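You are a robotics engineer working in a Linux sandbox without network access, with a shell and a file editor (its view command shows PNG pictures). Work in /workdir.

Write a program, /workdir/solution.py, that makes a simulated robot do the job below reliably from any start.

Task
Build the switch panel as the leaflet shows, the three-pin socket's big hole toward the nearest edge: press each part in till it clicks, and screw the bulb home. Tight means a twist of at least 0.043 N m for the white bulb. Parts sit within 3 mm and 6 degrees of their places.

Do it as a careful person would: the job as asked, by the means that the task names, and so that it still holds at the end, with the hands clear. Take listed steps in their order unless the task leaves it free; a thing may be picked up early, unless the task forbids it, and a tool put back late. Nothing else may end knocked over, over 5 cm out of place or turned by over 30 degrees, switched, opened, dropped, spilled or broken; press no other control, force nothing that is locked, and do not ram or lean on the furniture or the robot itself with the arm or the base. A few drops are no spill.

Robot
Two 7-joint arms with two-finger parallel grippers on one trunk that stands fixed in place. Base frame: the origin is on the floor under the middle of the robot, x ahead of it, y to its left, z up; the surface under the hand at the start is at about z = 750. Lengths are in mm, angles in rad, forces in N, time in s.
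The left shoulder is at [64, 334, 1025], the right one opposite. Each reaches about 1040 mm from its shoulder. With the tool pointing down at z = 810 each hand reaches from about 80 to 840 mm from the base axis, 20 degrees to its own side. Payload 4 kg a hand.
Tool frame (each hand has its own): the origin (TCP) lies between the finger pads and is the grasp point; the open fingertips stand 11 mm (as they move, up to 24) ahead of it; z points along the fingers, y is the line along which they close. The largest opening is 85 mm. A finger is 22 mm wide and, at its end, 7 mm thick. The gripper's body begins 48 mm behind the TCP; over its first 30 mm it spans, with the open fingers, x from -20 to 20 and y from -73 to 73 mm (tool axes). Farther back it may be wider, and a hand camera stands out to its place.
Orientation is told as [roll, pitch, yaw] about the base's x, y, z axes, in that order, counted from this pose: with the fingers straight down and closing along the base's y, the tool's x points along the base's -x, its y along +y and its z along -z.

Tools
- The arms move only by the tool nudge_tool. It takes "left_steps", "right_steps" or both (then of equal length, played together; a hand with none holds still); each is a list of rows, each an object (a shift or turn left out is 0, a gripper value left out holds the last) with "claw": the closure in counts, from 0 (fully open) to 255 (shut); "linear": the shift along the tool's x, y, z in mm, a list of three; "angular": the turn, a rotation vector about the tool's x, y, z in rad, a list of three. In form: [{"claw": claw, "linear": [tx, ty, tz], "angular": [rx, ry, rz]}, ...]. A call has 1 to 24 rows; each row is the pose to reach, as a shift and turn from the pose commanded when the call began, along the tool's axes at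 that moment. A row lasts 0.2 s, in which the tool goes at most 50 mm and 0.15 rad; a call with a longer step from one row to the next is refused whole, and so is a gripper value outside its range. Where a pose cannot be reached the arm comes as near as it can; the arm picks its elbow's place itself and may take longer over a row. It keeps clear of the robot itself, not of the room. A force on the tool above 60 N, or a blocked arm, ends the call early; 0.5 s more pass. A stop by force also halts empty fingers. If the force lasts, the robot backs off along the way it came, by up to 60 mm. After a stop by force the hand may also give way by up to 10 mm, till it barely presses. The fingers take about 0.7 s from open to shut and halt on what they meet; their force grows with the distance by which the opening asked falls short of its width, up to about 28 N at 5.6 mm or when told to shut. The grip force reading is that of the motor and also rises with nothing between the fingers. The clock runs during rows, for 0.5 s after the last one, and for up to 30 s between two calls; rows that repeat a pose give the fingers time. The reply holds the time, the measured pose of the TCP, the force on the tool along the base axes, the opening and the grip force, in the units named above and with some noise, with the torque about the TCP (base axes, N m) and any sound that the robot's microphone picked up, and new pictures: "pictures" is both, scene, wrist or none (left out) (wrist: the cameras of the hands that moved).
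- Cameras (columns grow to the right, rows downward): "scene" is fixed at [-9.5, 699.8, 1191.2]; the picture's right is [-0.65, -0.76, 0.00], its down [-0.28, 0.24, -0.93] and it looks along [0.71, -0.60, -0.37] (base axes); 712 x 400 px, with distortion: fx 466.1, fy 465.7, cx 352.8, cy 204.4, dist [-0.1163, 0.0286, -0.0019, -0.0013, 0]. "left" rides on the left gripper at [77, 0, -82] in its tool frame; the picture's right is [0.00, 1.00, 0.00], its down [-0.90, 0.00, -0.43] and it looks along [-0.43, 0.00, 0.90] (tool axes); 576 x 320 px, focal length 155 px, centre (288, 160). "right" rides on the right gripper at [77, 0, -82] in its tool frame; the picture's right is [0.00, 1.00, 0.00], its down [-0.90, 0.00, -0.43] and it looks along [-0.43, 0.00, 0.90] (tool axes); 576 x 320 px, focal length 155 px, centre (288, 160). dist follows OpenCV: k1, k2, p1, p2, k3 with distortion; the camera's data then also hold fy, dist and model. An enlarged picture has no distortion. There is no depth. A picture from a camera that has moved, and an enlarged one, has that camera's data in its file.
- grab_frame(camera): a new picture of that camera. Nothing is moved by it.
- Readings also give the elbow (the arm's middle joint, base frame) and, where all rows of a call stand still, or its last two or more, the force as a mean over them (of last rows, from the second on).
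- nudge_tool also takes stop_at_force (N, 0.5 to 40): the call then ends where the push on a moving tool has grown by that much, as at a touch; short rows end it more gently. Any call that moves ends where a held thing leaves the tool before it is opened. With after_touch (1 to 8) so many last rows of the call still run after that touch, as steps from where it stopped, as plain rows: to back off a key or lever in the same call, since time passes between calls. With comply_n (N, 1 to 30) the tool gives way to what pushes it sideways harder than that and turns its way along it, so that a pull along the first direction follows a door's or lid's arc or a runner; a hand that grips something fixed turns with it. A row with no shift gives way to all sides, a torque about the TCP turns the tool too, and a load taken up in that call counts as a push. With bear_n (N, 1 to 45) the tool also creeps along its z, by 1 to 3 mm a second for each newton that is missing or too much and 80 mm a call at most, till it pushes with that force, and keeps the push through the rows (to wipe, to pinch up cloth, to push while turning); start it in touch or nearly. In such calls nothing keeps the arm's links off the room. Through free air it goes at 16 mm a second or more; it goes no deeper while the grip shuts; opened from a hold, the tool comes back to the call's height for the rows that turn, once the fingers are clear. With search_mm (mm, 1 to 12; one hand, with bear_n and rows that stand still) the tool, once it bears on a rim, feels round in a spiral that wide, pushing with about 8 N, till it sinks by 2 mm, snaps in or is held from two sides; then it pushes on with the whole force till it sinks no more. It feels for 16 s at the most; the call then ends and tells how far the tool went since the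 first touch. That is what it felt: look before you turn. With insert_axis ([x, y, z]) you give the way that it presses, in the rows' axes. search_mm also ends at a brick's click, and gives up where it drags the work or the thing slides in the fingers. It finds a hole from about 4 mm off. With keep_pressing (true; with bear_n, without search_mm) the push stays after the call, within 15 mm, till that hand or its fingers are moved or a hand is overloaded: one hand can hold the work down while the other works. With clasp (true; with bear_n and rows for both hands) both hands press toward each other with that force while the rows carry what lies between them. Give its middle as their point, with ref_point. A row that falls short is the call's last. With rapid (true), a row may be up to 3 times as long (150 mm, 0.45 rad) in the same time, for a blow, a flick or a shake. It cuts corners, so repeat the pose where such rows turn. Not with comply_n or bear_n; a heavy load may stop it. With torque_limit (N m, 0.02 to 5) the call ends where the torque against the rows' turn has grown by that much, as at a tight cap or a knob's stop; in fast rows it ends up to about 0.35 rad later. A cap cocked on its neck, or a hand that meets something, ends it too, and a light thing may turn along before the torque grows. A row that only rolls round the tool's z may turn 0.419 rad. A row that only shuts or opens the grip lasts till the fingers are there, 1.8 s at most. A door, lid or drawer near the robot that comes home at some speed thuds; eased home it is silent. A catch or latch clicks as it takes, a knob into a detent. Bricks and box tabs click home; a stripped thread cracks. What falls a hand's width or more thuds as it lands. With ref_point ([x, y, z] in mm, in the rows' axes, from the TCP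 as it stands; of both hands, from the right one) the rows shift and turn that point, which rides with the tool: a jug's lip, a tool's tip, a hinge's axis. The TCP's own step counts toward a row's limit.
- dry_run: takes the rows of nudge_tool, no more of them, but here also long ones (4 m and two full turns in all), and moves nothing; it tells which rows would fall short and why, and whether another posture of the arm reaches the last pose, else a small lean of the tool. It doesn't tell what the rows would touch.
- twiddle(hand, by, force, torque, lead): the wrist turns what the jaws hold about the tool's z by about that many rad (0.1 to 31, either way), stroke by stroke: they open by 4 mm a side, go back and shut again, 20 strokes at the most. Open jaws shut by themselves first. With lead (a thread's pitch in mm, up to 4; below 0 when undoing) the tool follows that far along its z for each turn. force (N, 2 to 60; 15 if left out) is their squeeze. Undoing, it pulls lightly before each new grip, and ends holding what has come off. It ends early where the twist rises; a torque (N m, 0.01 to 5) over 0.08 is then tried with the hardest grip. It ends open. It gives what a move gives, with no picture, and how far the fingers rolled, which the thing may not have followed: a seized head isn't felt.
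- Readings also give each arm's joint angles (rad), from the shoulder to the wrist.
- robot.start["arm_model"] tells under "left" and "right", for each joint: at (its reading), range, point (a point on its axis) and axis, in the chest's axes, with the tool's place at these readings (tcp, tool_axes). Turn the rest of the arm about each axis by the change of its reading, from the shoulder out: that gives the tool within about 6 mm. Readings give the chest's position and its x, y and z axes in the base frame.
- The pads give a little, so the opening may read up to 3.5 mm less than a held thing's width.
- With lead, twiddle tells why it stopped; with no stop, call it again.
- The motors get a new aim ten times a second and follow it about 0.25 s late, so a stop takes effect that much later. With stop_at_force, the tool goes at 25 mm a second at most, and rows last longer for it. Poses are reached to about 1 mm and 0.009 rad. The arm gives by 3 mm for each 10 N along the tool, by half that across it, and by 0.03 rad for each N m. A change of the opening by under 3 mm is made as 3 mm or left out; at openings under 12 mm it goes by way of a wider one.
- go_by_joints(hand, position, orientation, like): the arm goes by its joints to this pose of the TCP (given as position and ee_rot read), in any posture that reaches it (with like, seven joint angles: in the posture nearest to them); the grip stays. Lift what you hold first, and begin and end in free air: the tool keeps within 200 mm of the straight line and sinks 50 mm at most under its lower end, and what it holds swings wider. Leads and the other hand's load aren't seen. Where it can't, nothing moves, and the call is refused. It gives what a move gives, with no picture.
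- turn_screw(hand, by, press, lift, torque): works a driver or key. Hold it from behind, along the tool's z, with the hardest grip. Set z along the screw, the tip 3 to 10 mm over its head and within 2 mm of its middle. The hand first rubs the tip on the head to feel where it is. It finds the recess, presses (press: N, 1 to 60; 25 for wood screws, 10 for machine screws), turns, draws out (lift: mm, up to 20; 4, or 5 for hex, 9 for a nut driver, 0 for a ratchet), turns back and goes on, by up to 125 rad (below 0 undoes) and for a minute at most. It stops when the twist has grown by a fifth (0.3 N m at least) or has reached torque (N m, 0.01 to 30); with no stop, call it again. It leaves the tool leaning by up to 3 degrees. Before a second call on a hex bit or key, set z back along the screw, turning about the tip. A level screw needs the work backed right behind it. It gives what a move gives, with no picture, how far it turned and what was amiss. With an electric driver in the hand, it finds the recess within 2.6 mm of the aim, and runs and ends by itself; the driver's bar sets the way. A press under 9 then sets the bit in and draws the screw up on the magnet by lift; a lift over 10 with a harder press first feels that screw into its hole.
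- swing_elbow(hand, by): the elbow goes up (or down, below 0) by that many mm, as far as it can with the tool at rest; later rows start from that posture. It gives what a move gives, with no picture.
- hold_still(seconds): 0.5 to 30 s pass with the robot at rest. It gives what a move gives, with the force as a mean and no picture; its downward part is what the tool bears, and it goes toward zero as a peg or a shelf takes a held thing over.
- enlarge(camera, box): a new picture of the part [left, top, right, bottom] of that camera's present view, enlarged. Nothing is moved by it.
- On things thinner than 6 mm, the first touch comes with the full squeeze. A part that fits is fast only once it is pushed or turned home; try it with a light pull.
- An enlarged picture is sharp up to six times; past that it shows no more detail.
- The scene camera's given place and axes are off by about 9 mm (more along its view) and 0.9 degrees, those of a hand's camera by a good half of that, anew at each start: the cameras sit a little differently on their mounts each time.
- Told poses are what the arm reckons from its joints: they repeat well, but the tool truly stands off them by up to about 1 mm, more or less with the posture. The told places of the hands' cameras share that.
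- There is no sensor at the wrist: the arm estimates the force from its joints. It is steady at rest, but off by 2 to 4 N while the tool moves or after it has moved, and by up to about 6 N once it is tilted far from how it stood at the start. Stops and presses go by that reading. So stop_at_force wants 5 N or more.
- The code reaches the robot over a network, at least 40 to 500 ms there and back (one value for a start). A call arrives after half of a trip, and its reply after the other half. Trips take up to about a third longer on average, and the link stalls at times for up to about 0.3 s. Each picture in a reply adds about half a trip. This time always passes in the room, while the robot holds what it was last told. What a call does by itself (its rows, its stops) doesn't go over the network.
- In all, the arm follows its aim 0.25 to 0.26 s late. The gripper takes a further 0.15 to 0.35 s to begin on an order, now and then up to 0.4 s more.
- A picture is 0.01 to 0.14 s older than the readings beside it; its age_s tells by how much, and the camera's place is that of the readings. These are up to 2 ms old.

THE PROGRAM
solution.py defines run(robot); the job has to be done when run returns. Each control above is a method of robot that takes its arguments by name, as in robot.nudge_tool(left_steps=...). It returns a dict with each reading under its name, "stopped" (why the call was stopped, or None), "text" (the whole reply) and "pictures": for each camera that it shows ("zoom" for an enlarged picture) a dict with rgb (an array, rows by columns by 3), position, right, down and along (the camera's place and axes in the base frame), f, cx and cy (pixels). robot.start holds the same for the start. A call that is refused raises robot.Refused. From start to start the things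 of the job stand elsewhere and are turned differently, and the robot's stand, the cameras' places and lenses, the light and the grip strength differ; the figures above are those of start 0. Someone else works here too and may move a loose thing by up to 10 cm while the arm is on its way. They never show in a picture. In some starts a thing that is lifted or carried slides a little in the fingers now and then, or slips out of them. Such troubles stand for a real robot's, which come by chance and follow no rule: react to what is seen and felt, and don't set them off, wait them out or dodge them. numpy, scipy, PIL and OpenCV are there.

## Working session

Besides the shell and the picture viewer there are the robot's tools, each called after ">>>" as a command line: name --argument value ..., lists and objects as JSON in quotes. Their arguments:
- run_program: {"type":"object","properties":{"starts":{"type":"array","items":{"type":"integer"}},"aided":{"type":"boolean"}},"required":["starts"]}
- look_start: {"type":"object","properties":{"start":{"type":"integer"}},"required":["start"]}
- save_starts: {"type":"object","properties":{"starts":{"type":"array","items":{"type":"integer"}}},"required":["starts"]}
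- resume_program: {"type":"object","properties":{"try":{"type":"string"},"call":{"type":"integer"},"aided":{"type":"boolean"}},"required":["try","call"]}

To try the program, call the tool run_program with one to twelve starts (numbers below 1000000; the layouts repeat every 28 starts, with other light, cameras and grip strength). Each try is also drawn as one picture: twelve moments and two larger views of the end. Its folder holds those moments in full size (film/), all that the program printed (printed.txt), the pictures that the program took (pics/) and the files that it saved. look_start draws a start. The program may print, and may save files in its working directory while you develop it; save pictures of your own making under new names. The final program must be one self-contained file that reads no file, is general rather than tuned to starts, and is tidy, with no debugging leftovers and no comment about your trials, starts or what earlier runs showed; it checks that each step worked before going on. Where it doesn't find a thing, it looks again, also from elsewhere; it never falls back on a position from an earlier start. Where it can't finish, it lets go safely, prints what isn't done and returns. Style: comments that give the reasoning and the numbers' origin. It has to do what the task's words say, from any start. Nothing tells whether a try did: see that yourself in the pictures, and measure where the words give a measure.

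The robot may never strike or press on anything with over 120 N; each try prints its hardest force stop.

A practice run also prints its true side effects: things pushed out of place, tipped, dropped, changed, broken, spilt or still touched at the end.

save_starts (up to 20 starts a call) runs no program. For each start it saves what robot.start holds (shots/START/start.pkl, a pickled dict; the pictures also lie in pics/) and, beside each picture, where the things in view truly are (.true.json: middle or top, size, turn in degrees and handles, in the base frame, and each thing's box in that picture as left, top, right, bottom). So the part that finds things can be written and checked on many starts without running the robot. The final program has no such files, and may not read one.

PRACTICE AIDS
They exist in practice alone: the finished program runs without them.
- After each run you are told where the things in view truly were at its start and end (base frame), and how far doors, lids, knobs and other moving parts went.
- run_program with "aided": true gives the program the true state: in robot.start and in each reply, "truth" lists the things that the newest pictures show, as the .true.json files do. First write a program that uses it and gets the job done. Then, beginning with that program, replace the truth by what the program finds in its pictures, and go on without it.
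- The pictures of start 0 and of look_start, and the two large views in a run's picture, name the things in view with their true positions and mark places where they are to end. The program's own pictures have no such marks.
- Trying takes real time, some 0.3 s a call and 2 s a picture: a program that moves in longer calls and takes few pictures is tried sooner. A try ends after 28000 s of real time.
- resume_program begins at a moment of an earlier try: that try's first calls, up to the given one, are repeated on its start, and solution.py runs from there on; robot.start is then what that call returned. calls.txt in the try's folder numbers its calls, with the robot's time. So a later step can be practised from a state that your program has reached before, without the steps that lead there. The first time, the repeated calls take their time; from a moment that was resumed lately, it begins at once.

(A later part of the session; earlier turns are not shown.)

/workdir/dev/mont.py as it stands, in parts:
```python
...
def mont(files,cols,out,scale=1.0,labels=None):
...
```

View /workdir/view/a.png

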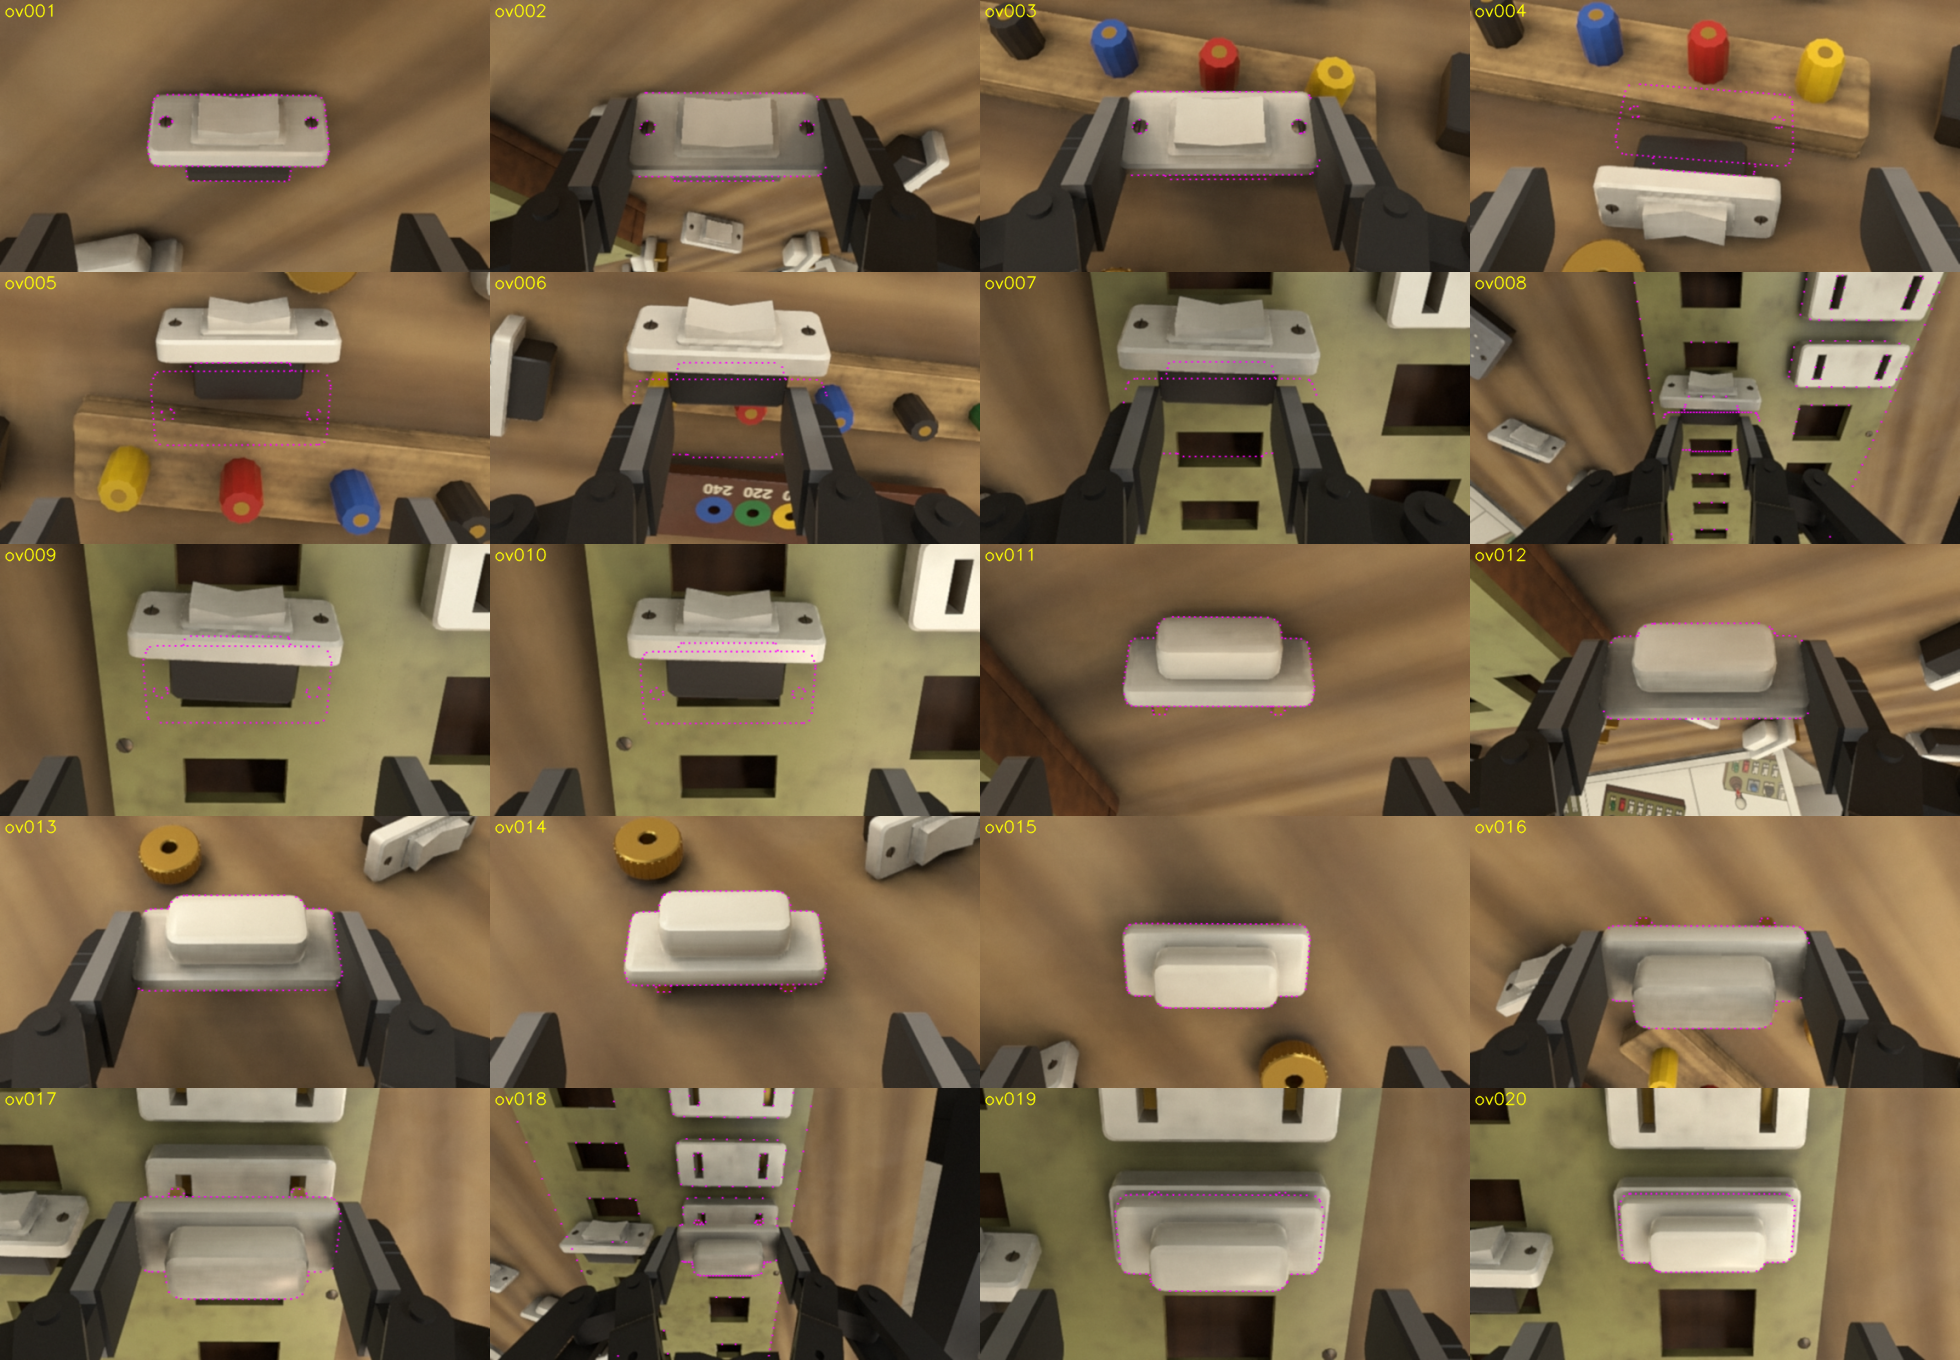

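View /workdir/runs/008_start19/film.png

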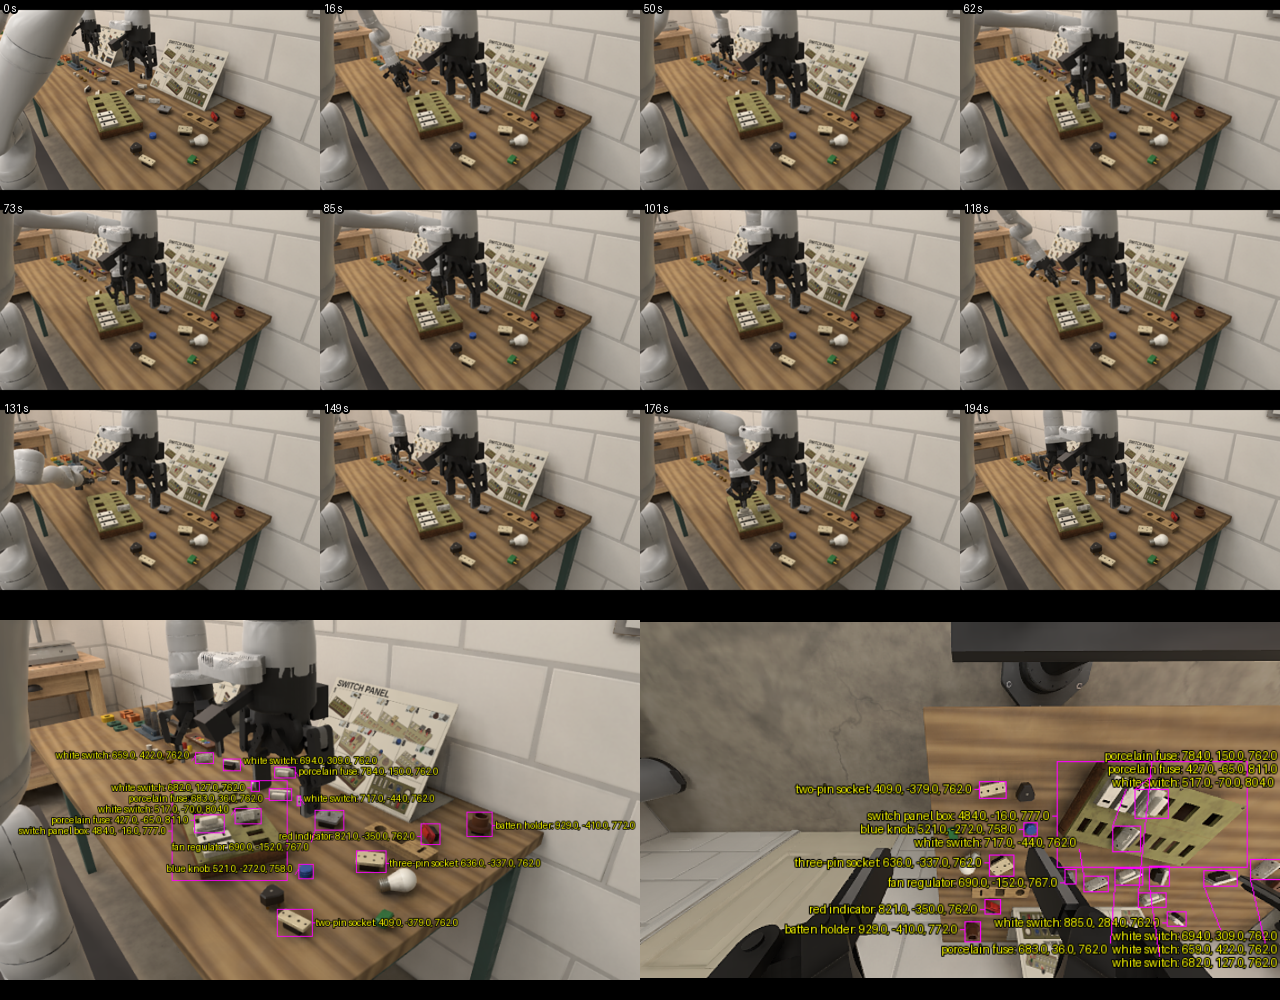

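```bash
cd /workdir && cat runs/008_start19/printed.txt | cut -c1-220 | head -150; ls shots/0 shots/0/pics; cat dev/summ.txt | head -40
```

```text
 goj right dq 0.81 off [ 0.07  0.04  0.05 -0.03  0.04  0.01 -0.01] [ 0.4 -0.3 -0.1  3.   3.   2. ] None 2.7 1.7
cam side [-0.5   0.   -0.87] tool [ 0.22 -0.24 -0.95]
 goj left dq 2.06 off [-0.03 -0.02 -0.03  0.01  0.02  0.02 -0.01] [-0.43  0.03 -0.24 -0.65 -3.2   1.49] None 8.1 4.7
  locate switch 0.96 [515.95 324.98 761.18] [ 0.43 -0.08  0.52 -0.02  0.13  0.01]
at t 14.1 [509.8 331.2 776.2] F [0.6, -2.4, -3.5] M [0.33, 0.03, -0.06] w 73.2 0.1  
[-0.14 -0.19  0.31 -1.97 -7.09  5.83]
shut t 16.1 [509.6 331.4 776.2] F [0.7, -2.3, -3.8] M [0.3, 0.02, -0.09] w 56.9 37.2  
lift t 17.6 [509.9 331.2 836.1] F [0.3, -1.2, -5.0] M [0.15, -0.1, 0.05] w 56.9 37.5  
  inhand switch 0.6 [-0.26 -0.59 -0.02] [-0.04 -0.89  0.07]
strain [0.]
 goj left dq 2.14 off [-0.02 -0.01 -0.02  0.01 -0.01 -0.    0.02] [-0.24 -0.25 -0.6   2.26 -2.15 -0.58] None 14.4 15.4
  inhand switch 0.78 [ 0.09 -0.15 -0.01] [-0.02  0.38 -0.08]
above t 36.9 [608.7 517.4 792.5] F [-2.8, -2.1, 14.5] M [-0.08, -0.63, 0.21] w 56.9 37.3  
[  1.4    0.5   14.8   -3.02 -25.5    0.15]
touch t 38.6 [609.7 517.2 792.9] F [1.4, -0.9, -2.3] M [0.03, -0.5, 0.07] w 56.9 37.6 stopped in row 5 (left hand): the force on the tool changed by as much as was asked; the commanded pose now lies on the row's line, as
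[  2.4    0.3   15.2   -2.39 -30.47  -0.74]
open t 39.9 [609.3 517.4 791.8] F [-0.9, -1.2, -3.9] M [0.16, -0.73, 0.15] w 72.0 0.1  
  locate switch 0.15 [622.16 520.63 766.05] [ 2.24  0.19  0.05  0.03 -0.02 -4.4 ]
 goj left dq 2.19 off [ 0.01 -0.01  0.02  0.01 -0.   -0.01  0.01] [ 0.06 -0.09  0.48  1.21  2.5   3.16] None 7.2 4.7
  locate switch 0.15 [619.78 520.77 766.01] [-2.35  0.43 -0.04  0.    0.02  0.24]
at t 53.0 [620.  520.4 786.8] F [-2.3, -1.6, -1.8] M [0.26, -0.29, 0.03] w 72.0 0.1  
[ 0.22 -0.36  0.01 -2.53 -0.4  -0.01]
shut t 54.5 [620.7 520.6 789. ] F [-3.2, -1.9, 1.0] M [0.06, -0.38, -0.05] w 36.0 38.4  
lift t 56.0 [620.4 520.4 846.6] F [-0.9, 0.4, -1.1] M [-0.03, 0.05, -0.02] w 36.0 37.8  
  inhand switch 0.0 [-0.08 -0.   -0.08] [0.  0.1 0. ]
REFUSED it found no way there; nothing moved [ 0.    0.83  0.72  1.12  2.62 -1.36  0.53] [ 0.59  0.82 -0.23  1.11  0.18  1.23  1.04]
  inhand switch 0.01 [-0.08 -0.01 -0.08] [ 0.    0.13 -0.  ]
  panel 0.86 [-0.18 -1.26 -0.37  0.02 -0.02  0.01]
  tool vs cam [-0.13  0.03  0.16]
[-0.18  1.11 17.65 -1.26  4.72  6.25]
in t 64.9 [522.8 -51.5 830.9] F [-1.0, -2.0, 0.0] M [0.39, 0.12, 0.1] w 36.0 37.7  
       [ 0.02  0.91 16.45 -1.8   2.79  6.24]
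in t 66.2 [523.1 -51.6 830.8] F [-2.1, -1.3, 3.9] M [0.32, 0.06, 0.1] w 36.0 37.8  
       [ 0.32  0.81 16.35 -6.72  0.    6.22]
in t 67.5 [523.1 -51.6 830.7] F [-3.0, -0.6, 5.9] M [0.32, 0.11, 0.11] w 36.0 37.8  
       [ 0.32  0.81 16.25 -6.19  1.93  6.22]
in t 68.8 [523.  -51.5 830.7] F [-4.1, 0.2, 8.9] M [0.3, 0.12, 0.1] w 36.0 38.1  
       [ 0.22  0.91 16.25 -6.72  0.    6.22]
in t 70.1 [523.  -51.5 830.6] F [-5.1, 1.0, 12.1] M [0.28, 0.12, 0.1] w 36.0 37.5  
       [ 0.22  0.91 16.15 -8.65  0.53  6.22]
in t 71.4 [523.  -51.4 830.6] F [-4.8, 1.5, 13.6] M [0.3, 0.19, 0.12] w 36.0 37.4  
       [  0.22   1.01  16.15 -11.54   1.33   6.22]
in t 72.7 [523.  -51.4 830.5] F [-8.0, 2.4, 19.3] M [0.2, 0.15, 0.07] w 36.0 38.1  
       [  0.22   1.01  16.05 -11.54   1.33   6.22]
in t 74.0 [523.  -51.5 830.5] F [-6.8, 2.7, 20.2] M [0.28, 0.39, 0.1] w 36.0 38.1  
       [  0.22   0.91  16.05 -12.93   3.81   4.22]
in t 75.3 [523.  -51.4 830.4] F [-8.5, 3.6, 24.4] M [0.24, 0.39, 0.05] w 36.0 38.3  
       [  0.22   1.01  15.95 -14.86   4.34   4.22]
in t 76.6 [523.  -51.4 830.4] F [-9.7, 4.4, 27.6] M [0.25, 0.38, 0.03] w 36.0 38.1  
       [  0.22   1.01  15.95 -14.86   4.34   4.22]
open t 78.4 [523.7 -52.  830.2] F [-2.2, -0.6, 0.1] M [0.12, -0.15, 0.12] w 67.9 0.1  
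  locate switch 0.0 [522.03 -53.44 791.03] [-0.56  0.18 -0.58 -0.13 -0.2   0.25]
press t 84.5 [522.  -52.5 835.7] F [-1.8, -2.0, 1.7] M [0.48, 0.05, 0.08] w 0.0 27.9  
       [-0.37  0.46  5.88 -0.37 -0.19 -3.78]
press t 85.8 [522.  -52.5 835.7] F [-2.8, -1.3, 4.8] M [0.48, 0.1, 0.06] w 0.0 27.3  
       [-0.37  0.46  5.88 -2.3   0.35 -3.78]
press t 87.1 [522.  -52.5 835.6] F [-3.8, -0.6, 8.0] M [0.46, 0.13, 0.07] w 0.0 27.8  
       [-0.37  0.46  5.78 -3.26  0.62 -2.78]
press t 88.4 [522.1 -52.5 835.6] F [-4.7, 0.1, 11.2] M [0.43, 0.16, 0.04] w 0.0 28.0  
       [-0.27  0.46  5.78 -5.19  1.16 -2.78]
press t 89.7 [522.1 -52.4 835.6] F [-5.7, 0.8, 14.2] M [0.42, 0.2, 0.04] w 0.0 27.7  
       [-0.27  0.56  5.78 -7.11  1.7  -3.78]
press t 91.0 [522.2 -52.4 835.5] F [-6.7, 1.5, 17.3] M [0.41, 0.22, 0.04] w 0.0 28.1  
       [-0.17  0.56  5.68 -9.58  0.33 -5.77]
press t 92.3 [522.3 -52.4 835.5] F [-7.7, 2.2, 20.5] M [0.39, 0.28, 0.04] w 0.0 27.7  
       [ -0.07   0.56   5.68 -11.5    0.87  -5.77]
press t 93.6 [522.4 -52.4 835.4] F [-8.7, 2.9, 23.7] M [0.38, 0.3, 0.03] w 0.0 27.9  
       [  0.03   0.56   5.58 -11.5    0.87  -5.77]
press t 94.9 [522.5 -52.4 835.4] F [-9.5, 3.6, 26.8] M [0.37, 0.33, 0.01] w 0.0 27.1  
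       [  0.13   0.56   5.58 -12.46   1.14  -5.77]
press t 96.2 [522.5 -52.4 835.4] F [-9.9, 5.1, 29.8] M [0.36, 0.35, -0.03] w 0.0 27.9  
       [  0.13   0.56   5.58 -13.01  -0.78  -5.75]
  locate switch 0.0 [522.39 -52.94 791.65] [ 0.02 -0.02  0.04 -0.01  0.01  0.05]
cam side [-0.42  0.   -0.91] tool [ 0.37 -0.2  -0.91]
 goj left dq 3.23 off [-0.03 -0.06 -0.05  0.02  0.05  0.05 -0.03] [ 0.02 -0.31  0.34 -3.84  2.43  3.84] None 10.1 9.1
  locate fuse 0.96 [542.16 219.75 761.25] [ 0.75 -0.2   0.15  0.01  0.21 -0.02]
at t 114.5 [532.8 224.  773.9] F [-1.4, -1.9, -1.9] M [0.18, -0.07, 0.07] w 76.8 0.1  
[-0.11 -0.74 -0.09 -1.64 -2.43 -8.94]
shut t 116.3 [532.6 224.3 774. ] F [-1.9, -1.9, -1.9] M [0.19, -0.13, 0.08] w 60.0 37.7  
lift t 117.8 [533.  224.2 834.1] F [0.9, -0.5, -5.3] M [-0.08, -0.14, 0.07] w 60.0 37.5  
  inhand fuse 0.72 [-0.34 -0.52  0.38] [-0.1   1.91 -0.  ]
strain [0.]
REFUSED it found no way there; nothing moved [ 0.83  0.41  0.96  2.03  2.18 -0.68  1.24] [ 0.59  0.74  0.26  2.19 -1.45 -0.88  0.24]
  inhand fuse 0.98 [-0.66 -0.64  0.61] [-0.05 -1.07  0.05]
above t 125.8 [552.2 410.2 776.6] F [-2.0, -1.3, -0.8] M [0.03, -0.1, 0.11] w 60.0 37.7  
[-0.2   0.87  3.56  7.82  2.92  3.71]
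touch t 128.4 [552.2 410.1 771.5] F [-0.8, -2.7, -0.5] M [0.08, -0.1, 0.35] w 60.0 37.5 stopped in row 8 (left hand): the force on the tool changed by as much as was asked; the commanded pose now lies on the row's line, 
[-0.2   0.77 -1.54  7.25 -5.6   3.32]
open t 129.7 [552.2 410.1 771.5] F [-0.7, -2.7, -0.9] M [0.07, -0.06, 0.36] w 73.9 0.1  
  locate fuse 0.94 [559.18 419.22 760.28] [-1.11  0.16 -0.72 -0.05 -0.06  0.46]
 goj left dq 2.33 off [ 0.02 -0.01  0.03  0.02 -0.   -0.01  0.01] [ 0.13  0.09 -0.18  1.61  3.75 -1.  ] None 7.5 6.0
  locate fuse 1.0 [560.18 419.05 759.51] [ 0.48 -0.89 -0.77  0.06 -0.37  0.12]
at t 143.6 [560.2 418.4 779.3] F [-0.5, -2.0, 1.3] M [0.3, 0.17, 0.03] w 76.8 0.1  
[ 0.12 -0.54 -0.31 -2.86 -2.88 -3.18]
shut t 145.6 [560.4 418.3 780.1] F [-0.7, -1.9, 0.2] M [0.29, 0.16, 0.04] w 60.0 38.2  
lift t 147.1 [560.6 418.7 839.7] F [1.9, 0.2, -2.4] M [0.02, 0.44, -0.2] w 60.0 37.6  
  inhand fuse 0.91 [-0.11 -1.05 -0.67] [-0.14  0.28  0.1 ]
REFUSED it found no way there; nothing moved [ 0.31  0.68  0.84  1.51  2.62 -1.18 -0.3 ] [ 0.54  0.71 -0.52  1.39  0.37  1.14  0.74]
  inhand fuse 0.59 [-0.01 -0.2   0.02] [ 0.03  0.07 -0.05]
  panel 0.85 [-0.62 -1.36 -0.6   0.05 -0.05  0.01]
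  tool vs cam [-0.51  0.75 -0.  ]
[ 0.22  0.17 13.08  4.35  2.08  0.52]
in t 155.7 [427.2 -65.8 835.2] F [-0.6, -1.6, -0.2] M [0.24, 0.01, -0.02] w 60.0 37.4  
       [ 0.32 -0.03 10.88  4.35  2.08  0.52]
in t 156.9 [427.  -65.5 834.3] F [-2.0, 0.1, 2.9] M [0.28, 0.23, 0.04] w 60.0 37.7  
       [0.12 0.27 9.98 4.34 2.08 1.52]
in t 158.2 [427.1 -65.5 834.2] F [-2.4, 0.9, 4.8] M [0.3, 0.25, 0.06] w 60.0 37.8  
       [0.22 0.27 9.88 4.88 4.01 1.54]
in t 159.6 [427.1 -65.2 831.8] F [-2.6, 1.7, 4.4] M [0.34, 0.24, 0.04] w 60.0 38.3  
       [0.22 0.57 7.48 6.81 3.47 0.55]
in t 160.9 [426.7 -65.  830.1] F [-2.7, 1.4, 4.9] M [0.37, 0.28, 0.07] w 60.0 37.8  
       [-0.18  0.77  5.78  6.81  3.47  0.55]
in t 162.2 [426.7 -65.  829.6] F [-3.4, 2.0, 7.5] M [0.38, 0.31, 0.06] w 60.0 38.0  
       [-0.18  0.77  5.28  4.89  4.01  0.54]
in t 163.5 [427.1 -65.  828.9] F [-3.8, 3.2, 9.8] M [0.35, 0.37, 0.09] w 60.0 37.4  
       [0.22 0.77 4.58 4.89 4.01 0.54]
in t 164.8 [427.3 -64.9 828.3] F [-4.4, 3.7, 12.4] M [0.39, 0.37, 0.07] w 60.0 37.8  
       [0.42 0.87 3.98 4.89 4.01 0.54]
in t 166.1 [427.1 -64.9 827.5] F [-6.0, 4.5, 14.8] M [0.34, 0.26, 0.06] w 60.0 38.2  
       [0.22 0.87 3.18 3.92 4.28 0.54]
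in t 167.3 [427.1 -65.  824.2] F [-5.5, 4.5, 12.4] M [0.26, 0.46, 0.04] w 60.0 37.8  ['heard: snap']
       [ 0.22  0.77 -0.12  2.    4.82  0.53]
in t 168.6 [427.1 -64.9 824.2] F [-6.6, 5.2, 16.0] M [0.27, 0.54, -0.04] w 60.0 37.3  
       [ 0.22  0.87 -0.12  0.07  5.36  0.53]
open t 170.8 [427.1 -64.9 824.2] F [-0.7, -0.6, -1.0] M [0.21, 0.13, 0.03] w 70.8 0.0  
  locate fuse 0.96 [427.63 -65.04 803.61] [ 0.35  0.1  -0.78  0.28  0.05  0.13]
press t 176.9 [427.2 -65.7 855.3] F [-0.9, -1.6, -0.7] M [0.28, 0.03, -0.12] w 0.0 20.9  
       [-0.47 -0.25  3.71 -0.52  1.23 -3.73]
press t 178.2 [427.3 -65.7 853.3] F [-0.9, -0.2, -0.1] M [0.07, 0.02, -0.09] w 0.0 21.2  
       [-0.37 -0.25  1.71 -0.52  1.23 -3.73]
press t 179.5 [427.5 -66.  852.2] F [-2.0, 0.7, 2.7] M [-0.04, -0.14, -0.1] w 0.0 27.9  
       [-0.17 -0.55  0.61 -0.52  1.23 -3.73]
press t 180.8 [427.5 -66.  852.2] F [-2.5, 1.1, 5.1] M [-0.01, -0.13, -0.08] w 0.0 27.9  
       [-0.17 -0.55  0.61 -0.52  1.23 -3.73]
press t 182.1 [427.5 -66.  852.1] F [-3.2, 1.9, 8.6] M [0.01, -0.11, -0.1] w 0.0 27.8  
       [-0.17 -0.55  0.51 -2.44  1.77 -3.73]
press t 183.4 [427.5 -66.  852.1] F [-4.2, 2.6, 12.3] M [0.04, -0.11, -0.08] w 0.0 28.2  
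       [-0.17 -0.55  0.51 -2.44  1.77 -3.73]
press t 184.7 [427.4 -66.  852. ] F [-5.2, 3.4, 15.6] M [0.06, -0.09, -0.09] w 0.0 27.8  
       [-0.27 -0.55  0.41 -2.44  1.77 -3.73]
press t 186.0 [427.4 -66.  852. ] F [-5.9, 4.0, 19.3] M [0.1, -0.07, -0.11] w 0.0 27.4  
       [-0.27 -0.55  0.41 -2.98 -0.15 -3.73]
press t 187.2 [427.4 -66.  851.9] F [-6.8, 4.7, 22.8] M [0.13, -0.06, -0.1] w 0.0 28.2  
       [-0.27 -0.55  0.31 -2.98 -0.15 -3.73]
press t 188.5 [427.4 -66.  851.9] F [-7.7, 5.5, 26.4] M [0.17, -0.03, -0.1] w 0.0 27.8  
       [-0.27 -0.55  0.31 -2.98 -0.15 -3.73]
  locate fuse 1.0 [427.65 -65.54 804.03] [-0.13 -0.05 -0.35 -0.28 -0.43 -0.15]
shots/0:
pics
start.pkl

shots/0/pics:
000_left.json
000_left.png
000_left.true.json
000_right.json
000_right.png
000_right.true.json
000_scene.json
000_scene.png
000_scene.true.json
== 0 [490.4, 338.7, 1082.3] [433.2, -154.9, 1067.1] [0.1, -0.1, 1024.8] [  -9.5  699.8 1191.2] 155.4 155.4
    switch panel box [698, 60, 777] [340, 180, 55] -90 0 
    white switch [458, 104, 762] [24, 57, 30] -46 80 
    white switch [719, 396, 762] [24, 57, 30] -73 80 
    white switch [634, 473, 762] [24, 57, 30] -135 80 
    white switch [877, 332, 762] [24, 57, 30] -20 80 
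    white switch [430, 363, 762] [24, 57, 30] 84 80 
    white switch [652, 318, 762] [24, 57, 30] 116 80 
    porcelain fuse [840, 46, 762] [24, 60, 34] -67 90 
    porcelain fuse [767, 307, 762] [24, 60, 34] 42 90 
    porcelain fuse [869, 458, 762] [24, 60, 34] -20 90 
    red indicator [401, -237, 762] [24, 57, 29] -31 80 
    two-pin socket [606, -321, 762] [24, 57, 24] 104 0 
    three-pin socket [672, -197, 762] [40, 57, 24] 169 0 
    fan regulator [540, 73, 767] [48, 57, 35] -48 0 
    batten holder [599, -168, 772] [54, 54, 44] 82 0 
    blue knob [873, -225, 758] [28, 28, 17] -101 0 
== 1 [498.5, 217.0, 1004.5] [480.8, -254.4, 1057.1] [0.1, 0.1, 1024.8] [ 278.2 -946.5 1271.2] 155.4 155.4
    switch panel box [598, -40, 777] [340, 180, 55] -90 0 
    white switch [424, -47, 762] [24, 57, 30] -159 80 
    white switch [734, 167, 762] [24, 57, 30] -107 80 
    white switch [392, 50, 762] [24, 57, 30] -80 80 
    white switch [569, 202, 762] [24, 57, 30] 48 80 
    white switch [580, 309, 762] [24, 57, 30] 176 80 
    white switch [511, 338, 762] [24, 57, 30] 96 80 
    porcelain fuse [742, 9, 762] [24, 60, 34] 42 90 
    porcelain fuse [839, 263, 762] [24, 60, 34] -38 90 
    porcelain fuse [737, 254, 762] [24, 60, 34] -43 90 
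    red indicator [412, -245, 762] [24, 57, 29] -108 80 
    two-pin socket [461, -168, 762] [24, 57, 24] -80 0 
    three-pin socket [363, -369, 762] [40, 57, 24] -137 0 
    fan regulator [738, -153, 767] [48, 57, 35] -120 0 
    batten holder [452, -331, 772] [54, 54, 44] -96 0 
    blue knob [573, -339, 758] [28, 28, 17] -28 0 
== 2 [509.2, 190.9, 1008.8] [476.7, -261.1, 1016.7] [0.1, 0.0, 1024.8] [ 314.6  944.5 1084.6] 155.4 155.4
    switch panel box [598, 10, 777] [340, 180, 55] -90 0 
    white switch [599, 243, 762] [24, 57, 30] -57 80 
    white switch [389, 421, 762] [24, 57, 30] 121 80 
    white switch [730, 234, 762] [24, 57, 30] 104 80 
    white switch [438, 225, 762] [24, 57, 30] -90 80 
```

```bash
cd /workdir && cat dev/mont.py dev/m3.py dev/m4.py && python3 -c "
import pickle,numpy as np
s=pickle.load(open('shots/0/start.pkl','rb'))
print(s.keys())
for h in ('left','right'): print(s['arm_model'][h]['range'])
L=pickle.load(open('dev/log19.pkl','rb'))
print(len(L));print([(i,l[0],l[1]) for i,l in enumerate(L)])
print(open('shots/0/pics/000_left.true.json').read()[:900])
"
```

```text
import sys,cv2,numpy as np
def mont(files,cols,out,scale=1.0,labels=None):
    ims=[cv2.imread(f) if isinstance(f,str) else f for f in files]
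    ims=[cv2.resize(i,None,fx=scale,fy=scale,interpolation=cv2.INTER_CUBIC if scale>1 else cv2.INTER_AREA) for i in ims]
    h=max(i.shape[0] for i in ims);w=max(i.shape[1] for i in ims)
    rows=(len(ims)+cols-1)//cols
    M=np.zeros((rows*h,cols*w,3),np.uint8)
    for k,i in enumerate(ims):
        i=i.copy()
        if labels: cv2.putText(i,str(labels[k]),(4,16),0,0.55,(0,255,255),1,cv2.LINE_AA)
        M[k//cols*h:k//cols*h+i.shape[0],k%cols*w:k%cols*w+i.shape[1]]=i
    cv2.imwrite(out,M)
if __name__=='__main__':
    fs=sys.argv[4:]
    mont(fs,int(sys.argv[2]),sys.argv[1],float(sys.argv[3]),[f.split('/')[-1][:-4] for f in fs])
exec(open('/workdir/dev/meas.py').read())
log=pickle.load(open('dev/log19.pkl','rb'));M,_=pickle.load(open('dev/mount19.pkl','rb'))
V=[View(l[3],np.ones(3),M[l[1]]) for l in log]
def P(x,y,z,yaw,tilt=0): return pose([x,y,z])@turn([0,0,np.radians(yaw)])@turn([0,np.radians(tilt),0])
def ctr(i,uv,z): return V[i].on_level(np.array(uv,float),z)
c7=ctr(7,(300,178),784);c15=ctr(15,(255,175),759);c20=ctr(20,(320,185),772.5)
G=dict(knob=([4,5,6],P(521,-272,750,0)),black=([7,8,9,10],P(c7[0],c7[1],762,93)),s2=([11,12,13,14],P(409,-379,766,13)),green=([15,16,17,18],P(c15[0],c15[1],759,106,90)),
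 bulb=([19,20,21],pose(c20)@turn([0,0,np.radians(-60)])@turn([0,np.radians(76),0])@pose([0,0,-52])),s3=([22,23,24],P(636,-337,766,38)),reg=([28,29,30],P(690,-152,766,-154)),holder=([31],P(929,-410,766,23)),red=([26,27,32],P(821,-350,762,-32,80)),
 switch=([33,34,35,36],P(517,325,762,-47,-80)),fuse=([37,38,39,40],P(537,223,762,152,90)))
ims=[];out={}
for k,(idx,T) in G.items():
    S=build(k);vs=[V[i] for i in idx];best=[]
    for a in ([0,180] if k!='bulb' else range(0,360,20)):
        c=apply(T,[0,0,52 if k=='bulb' else 0])
        T1=pose(c)@turn([0,0,np.radians(a)])@pose(-c)@T
        T1,q=fit(vs,S,T1,reach=8,sigma=(10,10,3,.05,.05,.3));T1,q=fit(vs,S,T1,reach=4,sigma=(10,10,3,.05,.05,.3));best.append((q,a,T1))
    q,a,T=max(best,key=lambda b:b[0]);print(k,round(q,2),a,T[:3,3],T[:3,2]);out[k]=(idx,T)
    ims+=[overlay(v,[(S,T)],1,300) for v in vs[:2]]
pickle.dump(out,open('dev/g19.pkl','wb'))
mont(ims,7,'view/a.png')
exec(open('/workdir/dev/meas.py').read())
log=pickle.load(open('dev/log19.pkl','rb'));M,_=pickle.load(open('dev/mount19.pkl','rb'))
V=[View(l[3],np.ones(3),M[l[1]]) for l in log]
G=pickle.load(open('dev/g19.pkl','rb'))
DIM['s3'].update(hy=-8,hp=9.5);DIM['holder'].update(t=10);DIM['fuse'].update(t=9,hh=22.5,bd=11.5);DIM['s2'].update(sc=24);DIM['bulb'].update(tip=14,tz=4)
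FIX=dict(knob='',black='ey',s2='',green='',bulb='',s3='',reg='',holder='D bd bb b cb',red='W L sd b r bb',switch='',fuse='')
ims=[]
for k,(idx,T) in G.items():
    o=bundle(k,[[[V[i] for i in idx],T]],[f for f in DIM[k] if f not in FIX[k].split()],reach=(9,6,4,3),jit=0.5)
    print('   ',o[0][1][:3,3],o[0][1][:3,2])
    ims+=[overlay(v,[(build(k),T)],1,300) for v,T in o[-2:]]
mont(ims,7,'view/a.png')
dict_keys(['stopped', 'text', 'time', 'left_position', 'left_ee_rot', 'left_force', 'left_moment', 'left_grip_width', 'left_grip_force', 'left_joint angles', 'left_elbow', 'right_position', 'right_ee_rot', 'right_force', 'right_moment', 'right_grip_width', 'right_grip_force', 'right_joint angles', 'right_elbow', 'chest position', 'chest axes', 'pictures', 'arm_model'])
[[-3.05433, 3.05433], [-2.19911, 2.19911], [-3.05433, 3.05433], [0.03491, 2.53073], [-3.05433, 3.05433], [-2.04204, 2.04204], [-3.05433, 3.05433]]
[[-3.05433, 3.05433], [-2.19911, 2.19911], [-3.05433, 3.05433], [0.03491, 2.53073], [-3.05433, 3.05433], [-2.04204, 2.04204], [-3.05433, 3.05433]]
41
[(0, 'panel', 'right'), (1, 'panel', 'right'), (2, 'panel', 'right'), (3, 'panel', 'right'), (4, 'knob', 'right'), (5, 'knob', 'right'), (6, 'knob', 'right'), (7, 'black', 'right'), (8, 'black', 'right'), (9, 'black', 'right'), (10, 'black', 'right'), (11, 's2', 'right'), (12, 's2', 'right'), (13, 's2', 'right'), (14, 's2', 'right'), (15, 'green', 'right'), (16, 'green', 'right'), (17, 'green', 'right'), (18, 'green', 'right'), (19, 'bulb', 'right'), (20, 'bulb', 'right'), (21, 'bulb', 'right'), (22, 's3', 'right'), (23, 's3', 'right'), (24, 's3', 'right'), (25, 'rack', 'right'), (26, 'rack', 'right'), (27, 'rack', 'right'), (28, 'reg', 'right'), (29, 'reg', 'right'), (30, 'reg', 'right'), (31, 'holder', 'right'), (32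, 'red', 'right'), (33, 'sw', 'left'), (34, 'sw', 'left'), (35, 'sw', 'left'), (36, 'sw', 'left'), (37, 'fuse', 'left'), (38, 'fuse', 'left'), (39, 'fuse', 'left'), (40, 'fuse', 'left')]
{"time_s": 0.0, "things": [{"name": "switch panel box", "centre": [698.0, 60.0, 777.0], "size": [340.0, 180.0, 55.0], "yaw": -90.0, "tilt": 0, "foot_top_z": [750.0, 805.0], "box": [123, 160, 257, 216]}, {"name": "white switch", "centre": [458.0, 104.0, 762.0], "size": [24.0, 57.0, 30.0], "yaw": -46.0, "tilt": 80, "foot_top_z": [747.0, 776.0], "box": [181, 95, 207, 117]}, {"name": "white switch", "centre": [719.0, 396.0, 762.0], "size": [24.0, 57.0, 30.0], "yaw": -73.0, "tilt": 80, "foot_top_z": [747.0, 776.0], "box": [300, 183, 312, 201]}, {"name": "white switch", "centre": [634.0, 473.0, 762.0], "size": [24.0, 57.0, 30.0], "yaw": -135.0, "tilt": 80, "foot_top_z": [747.0, 776.0], "box": [326, 161, 344, 178]}, {"name": "white switch", "centre": [877.0, 332.0, 762.0], "size": [24.0, 57.0, 30.0], "yaw": -20.0, "tilt": 80, "foot_top_z": [747.0, 776.0], "box": [279, 221, 295, 232]}, {"name": 
```

>>> save_starts --starts '[28,56,47]'

```text
shots/28: start.pkl, pics/000_scene.true.json, pics/000_right.true.json, pics/000_left.true.json
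shots/56: start.pkl, pics/000_scene.true.json, pics/000_right.true.json, pics/000_left.true.json
shots/47: start.pkl, pics/000_scene.true.json, pics/000_right.true.json, pics/000_left.true.json
```

```bash
cd /workdir && python3 -c "
import pickle,numpy as np,json,sys,cv2
sys.path.insert(0,'dev')
from mont import mont
for n in (0,28,56,19,47):
    t=json.load(open(f'shots/{n}/pics/000_left.true.json'))['things']+json.load(open(f'shots/{n}/pics/000_right.true.json'))['things']
    s=pickle.load(open(f'shots/{n}/start.pkl','rb'))
    print(n,s['left_position'],s['right_position'],[(x['name'][:6],x['centre'],x['yaw']) for x in t if x['name'] in('switch panel box','blue knob')][:2])
L=pickle.load(open('dev/log19.pkl','rb'))
idx=[4,5,7,8,15,17,19,20,22,25,26,28,30,31,32,33]
mont([L[i][3]['rgb'][...,::-1].copy() for i in idx],4,'view/a.png',0.85,[f'{i} {L[i][0]}' for i in idx])
"; grep "switch panel" dev/summ.txt | awk '{print NR-1,$4,$5,$10}' | tr '\n' ';'
```

```text
0 [490.4, 338.7, 1082.3] [433.2, -154.9, 1067.1] [('switch', [698.0, 60.0, 777.0], -90.0), ('blue k', [873.0, -225.0, 758.0], -101.0)]
28 [480.9, 253.5, 1089.5] [521.0, -154.3, 1005.2] [('switch', [698.0, 60.0, 777.0], -90.0), ('blue k', [873.0, -225.0, 758.0], -101.0)]
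56 [418.1, 191.8, 1101.0] [431.8, -158.4, 1060.1] [('switch', [698.0, 60.0, 777.0], -90.0), ('blue k', [873.0, -225.0, 758.0], -101.0)]
19 [512.6, 181.4, 1015.2] [464.9, -281.6, 1038.3] [('switch', [484.0, -16.0, 777.0], 74.0), ('blue k', [521.0, -272.0, 758.0], 140.0)]
47 [500.4, 211.8, 1017.4] [399.3, -226.6, 1105.1] [('switch', [484.0, -16.0, 777.0], 74.0), ('blue k', [521.0, -272.0, 758.0], 140.0)]
0 [698, 60, -90;1 [598, -40, -90;2 [598, 10, -90;3 [598, -90, -90;4 [598, -90, -90;5 [648, 60, -90;6 [588, 51, -91;7 [443, -24, 84;8 [578, -49, -88;9 [659, 2, -90;10 [643, 2, -98;11 [429, -32, 166;12 [629, -37, -81;13 [605, -23, -92;14 [648, 60, -90;15 [598, 10, -90;16 [505, 76, -172;17 [598, -40, -90;18 [648, -40, -90;19 [484, -16, 74;20 [648, 10, -90;21 [598, 10, -90;22 [566, 91, -90;23 [598, 60, -90;24 [648, -40, -90;25 [557, 94, -18;26 [598, -90, -90;27 [461, -7, 19;
```

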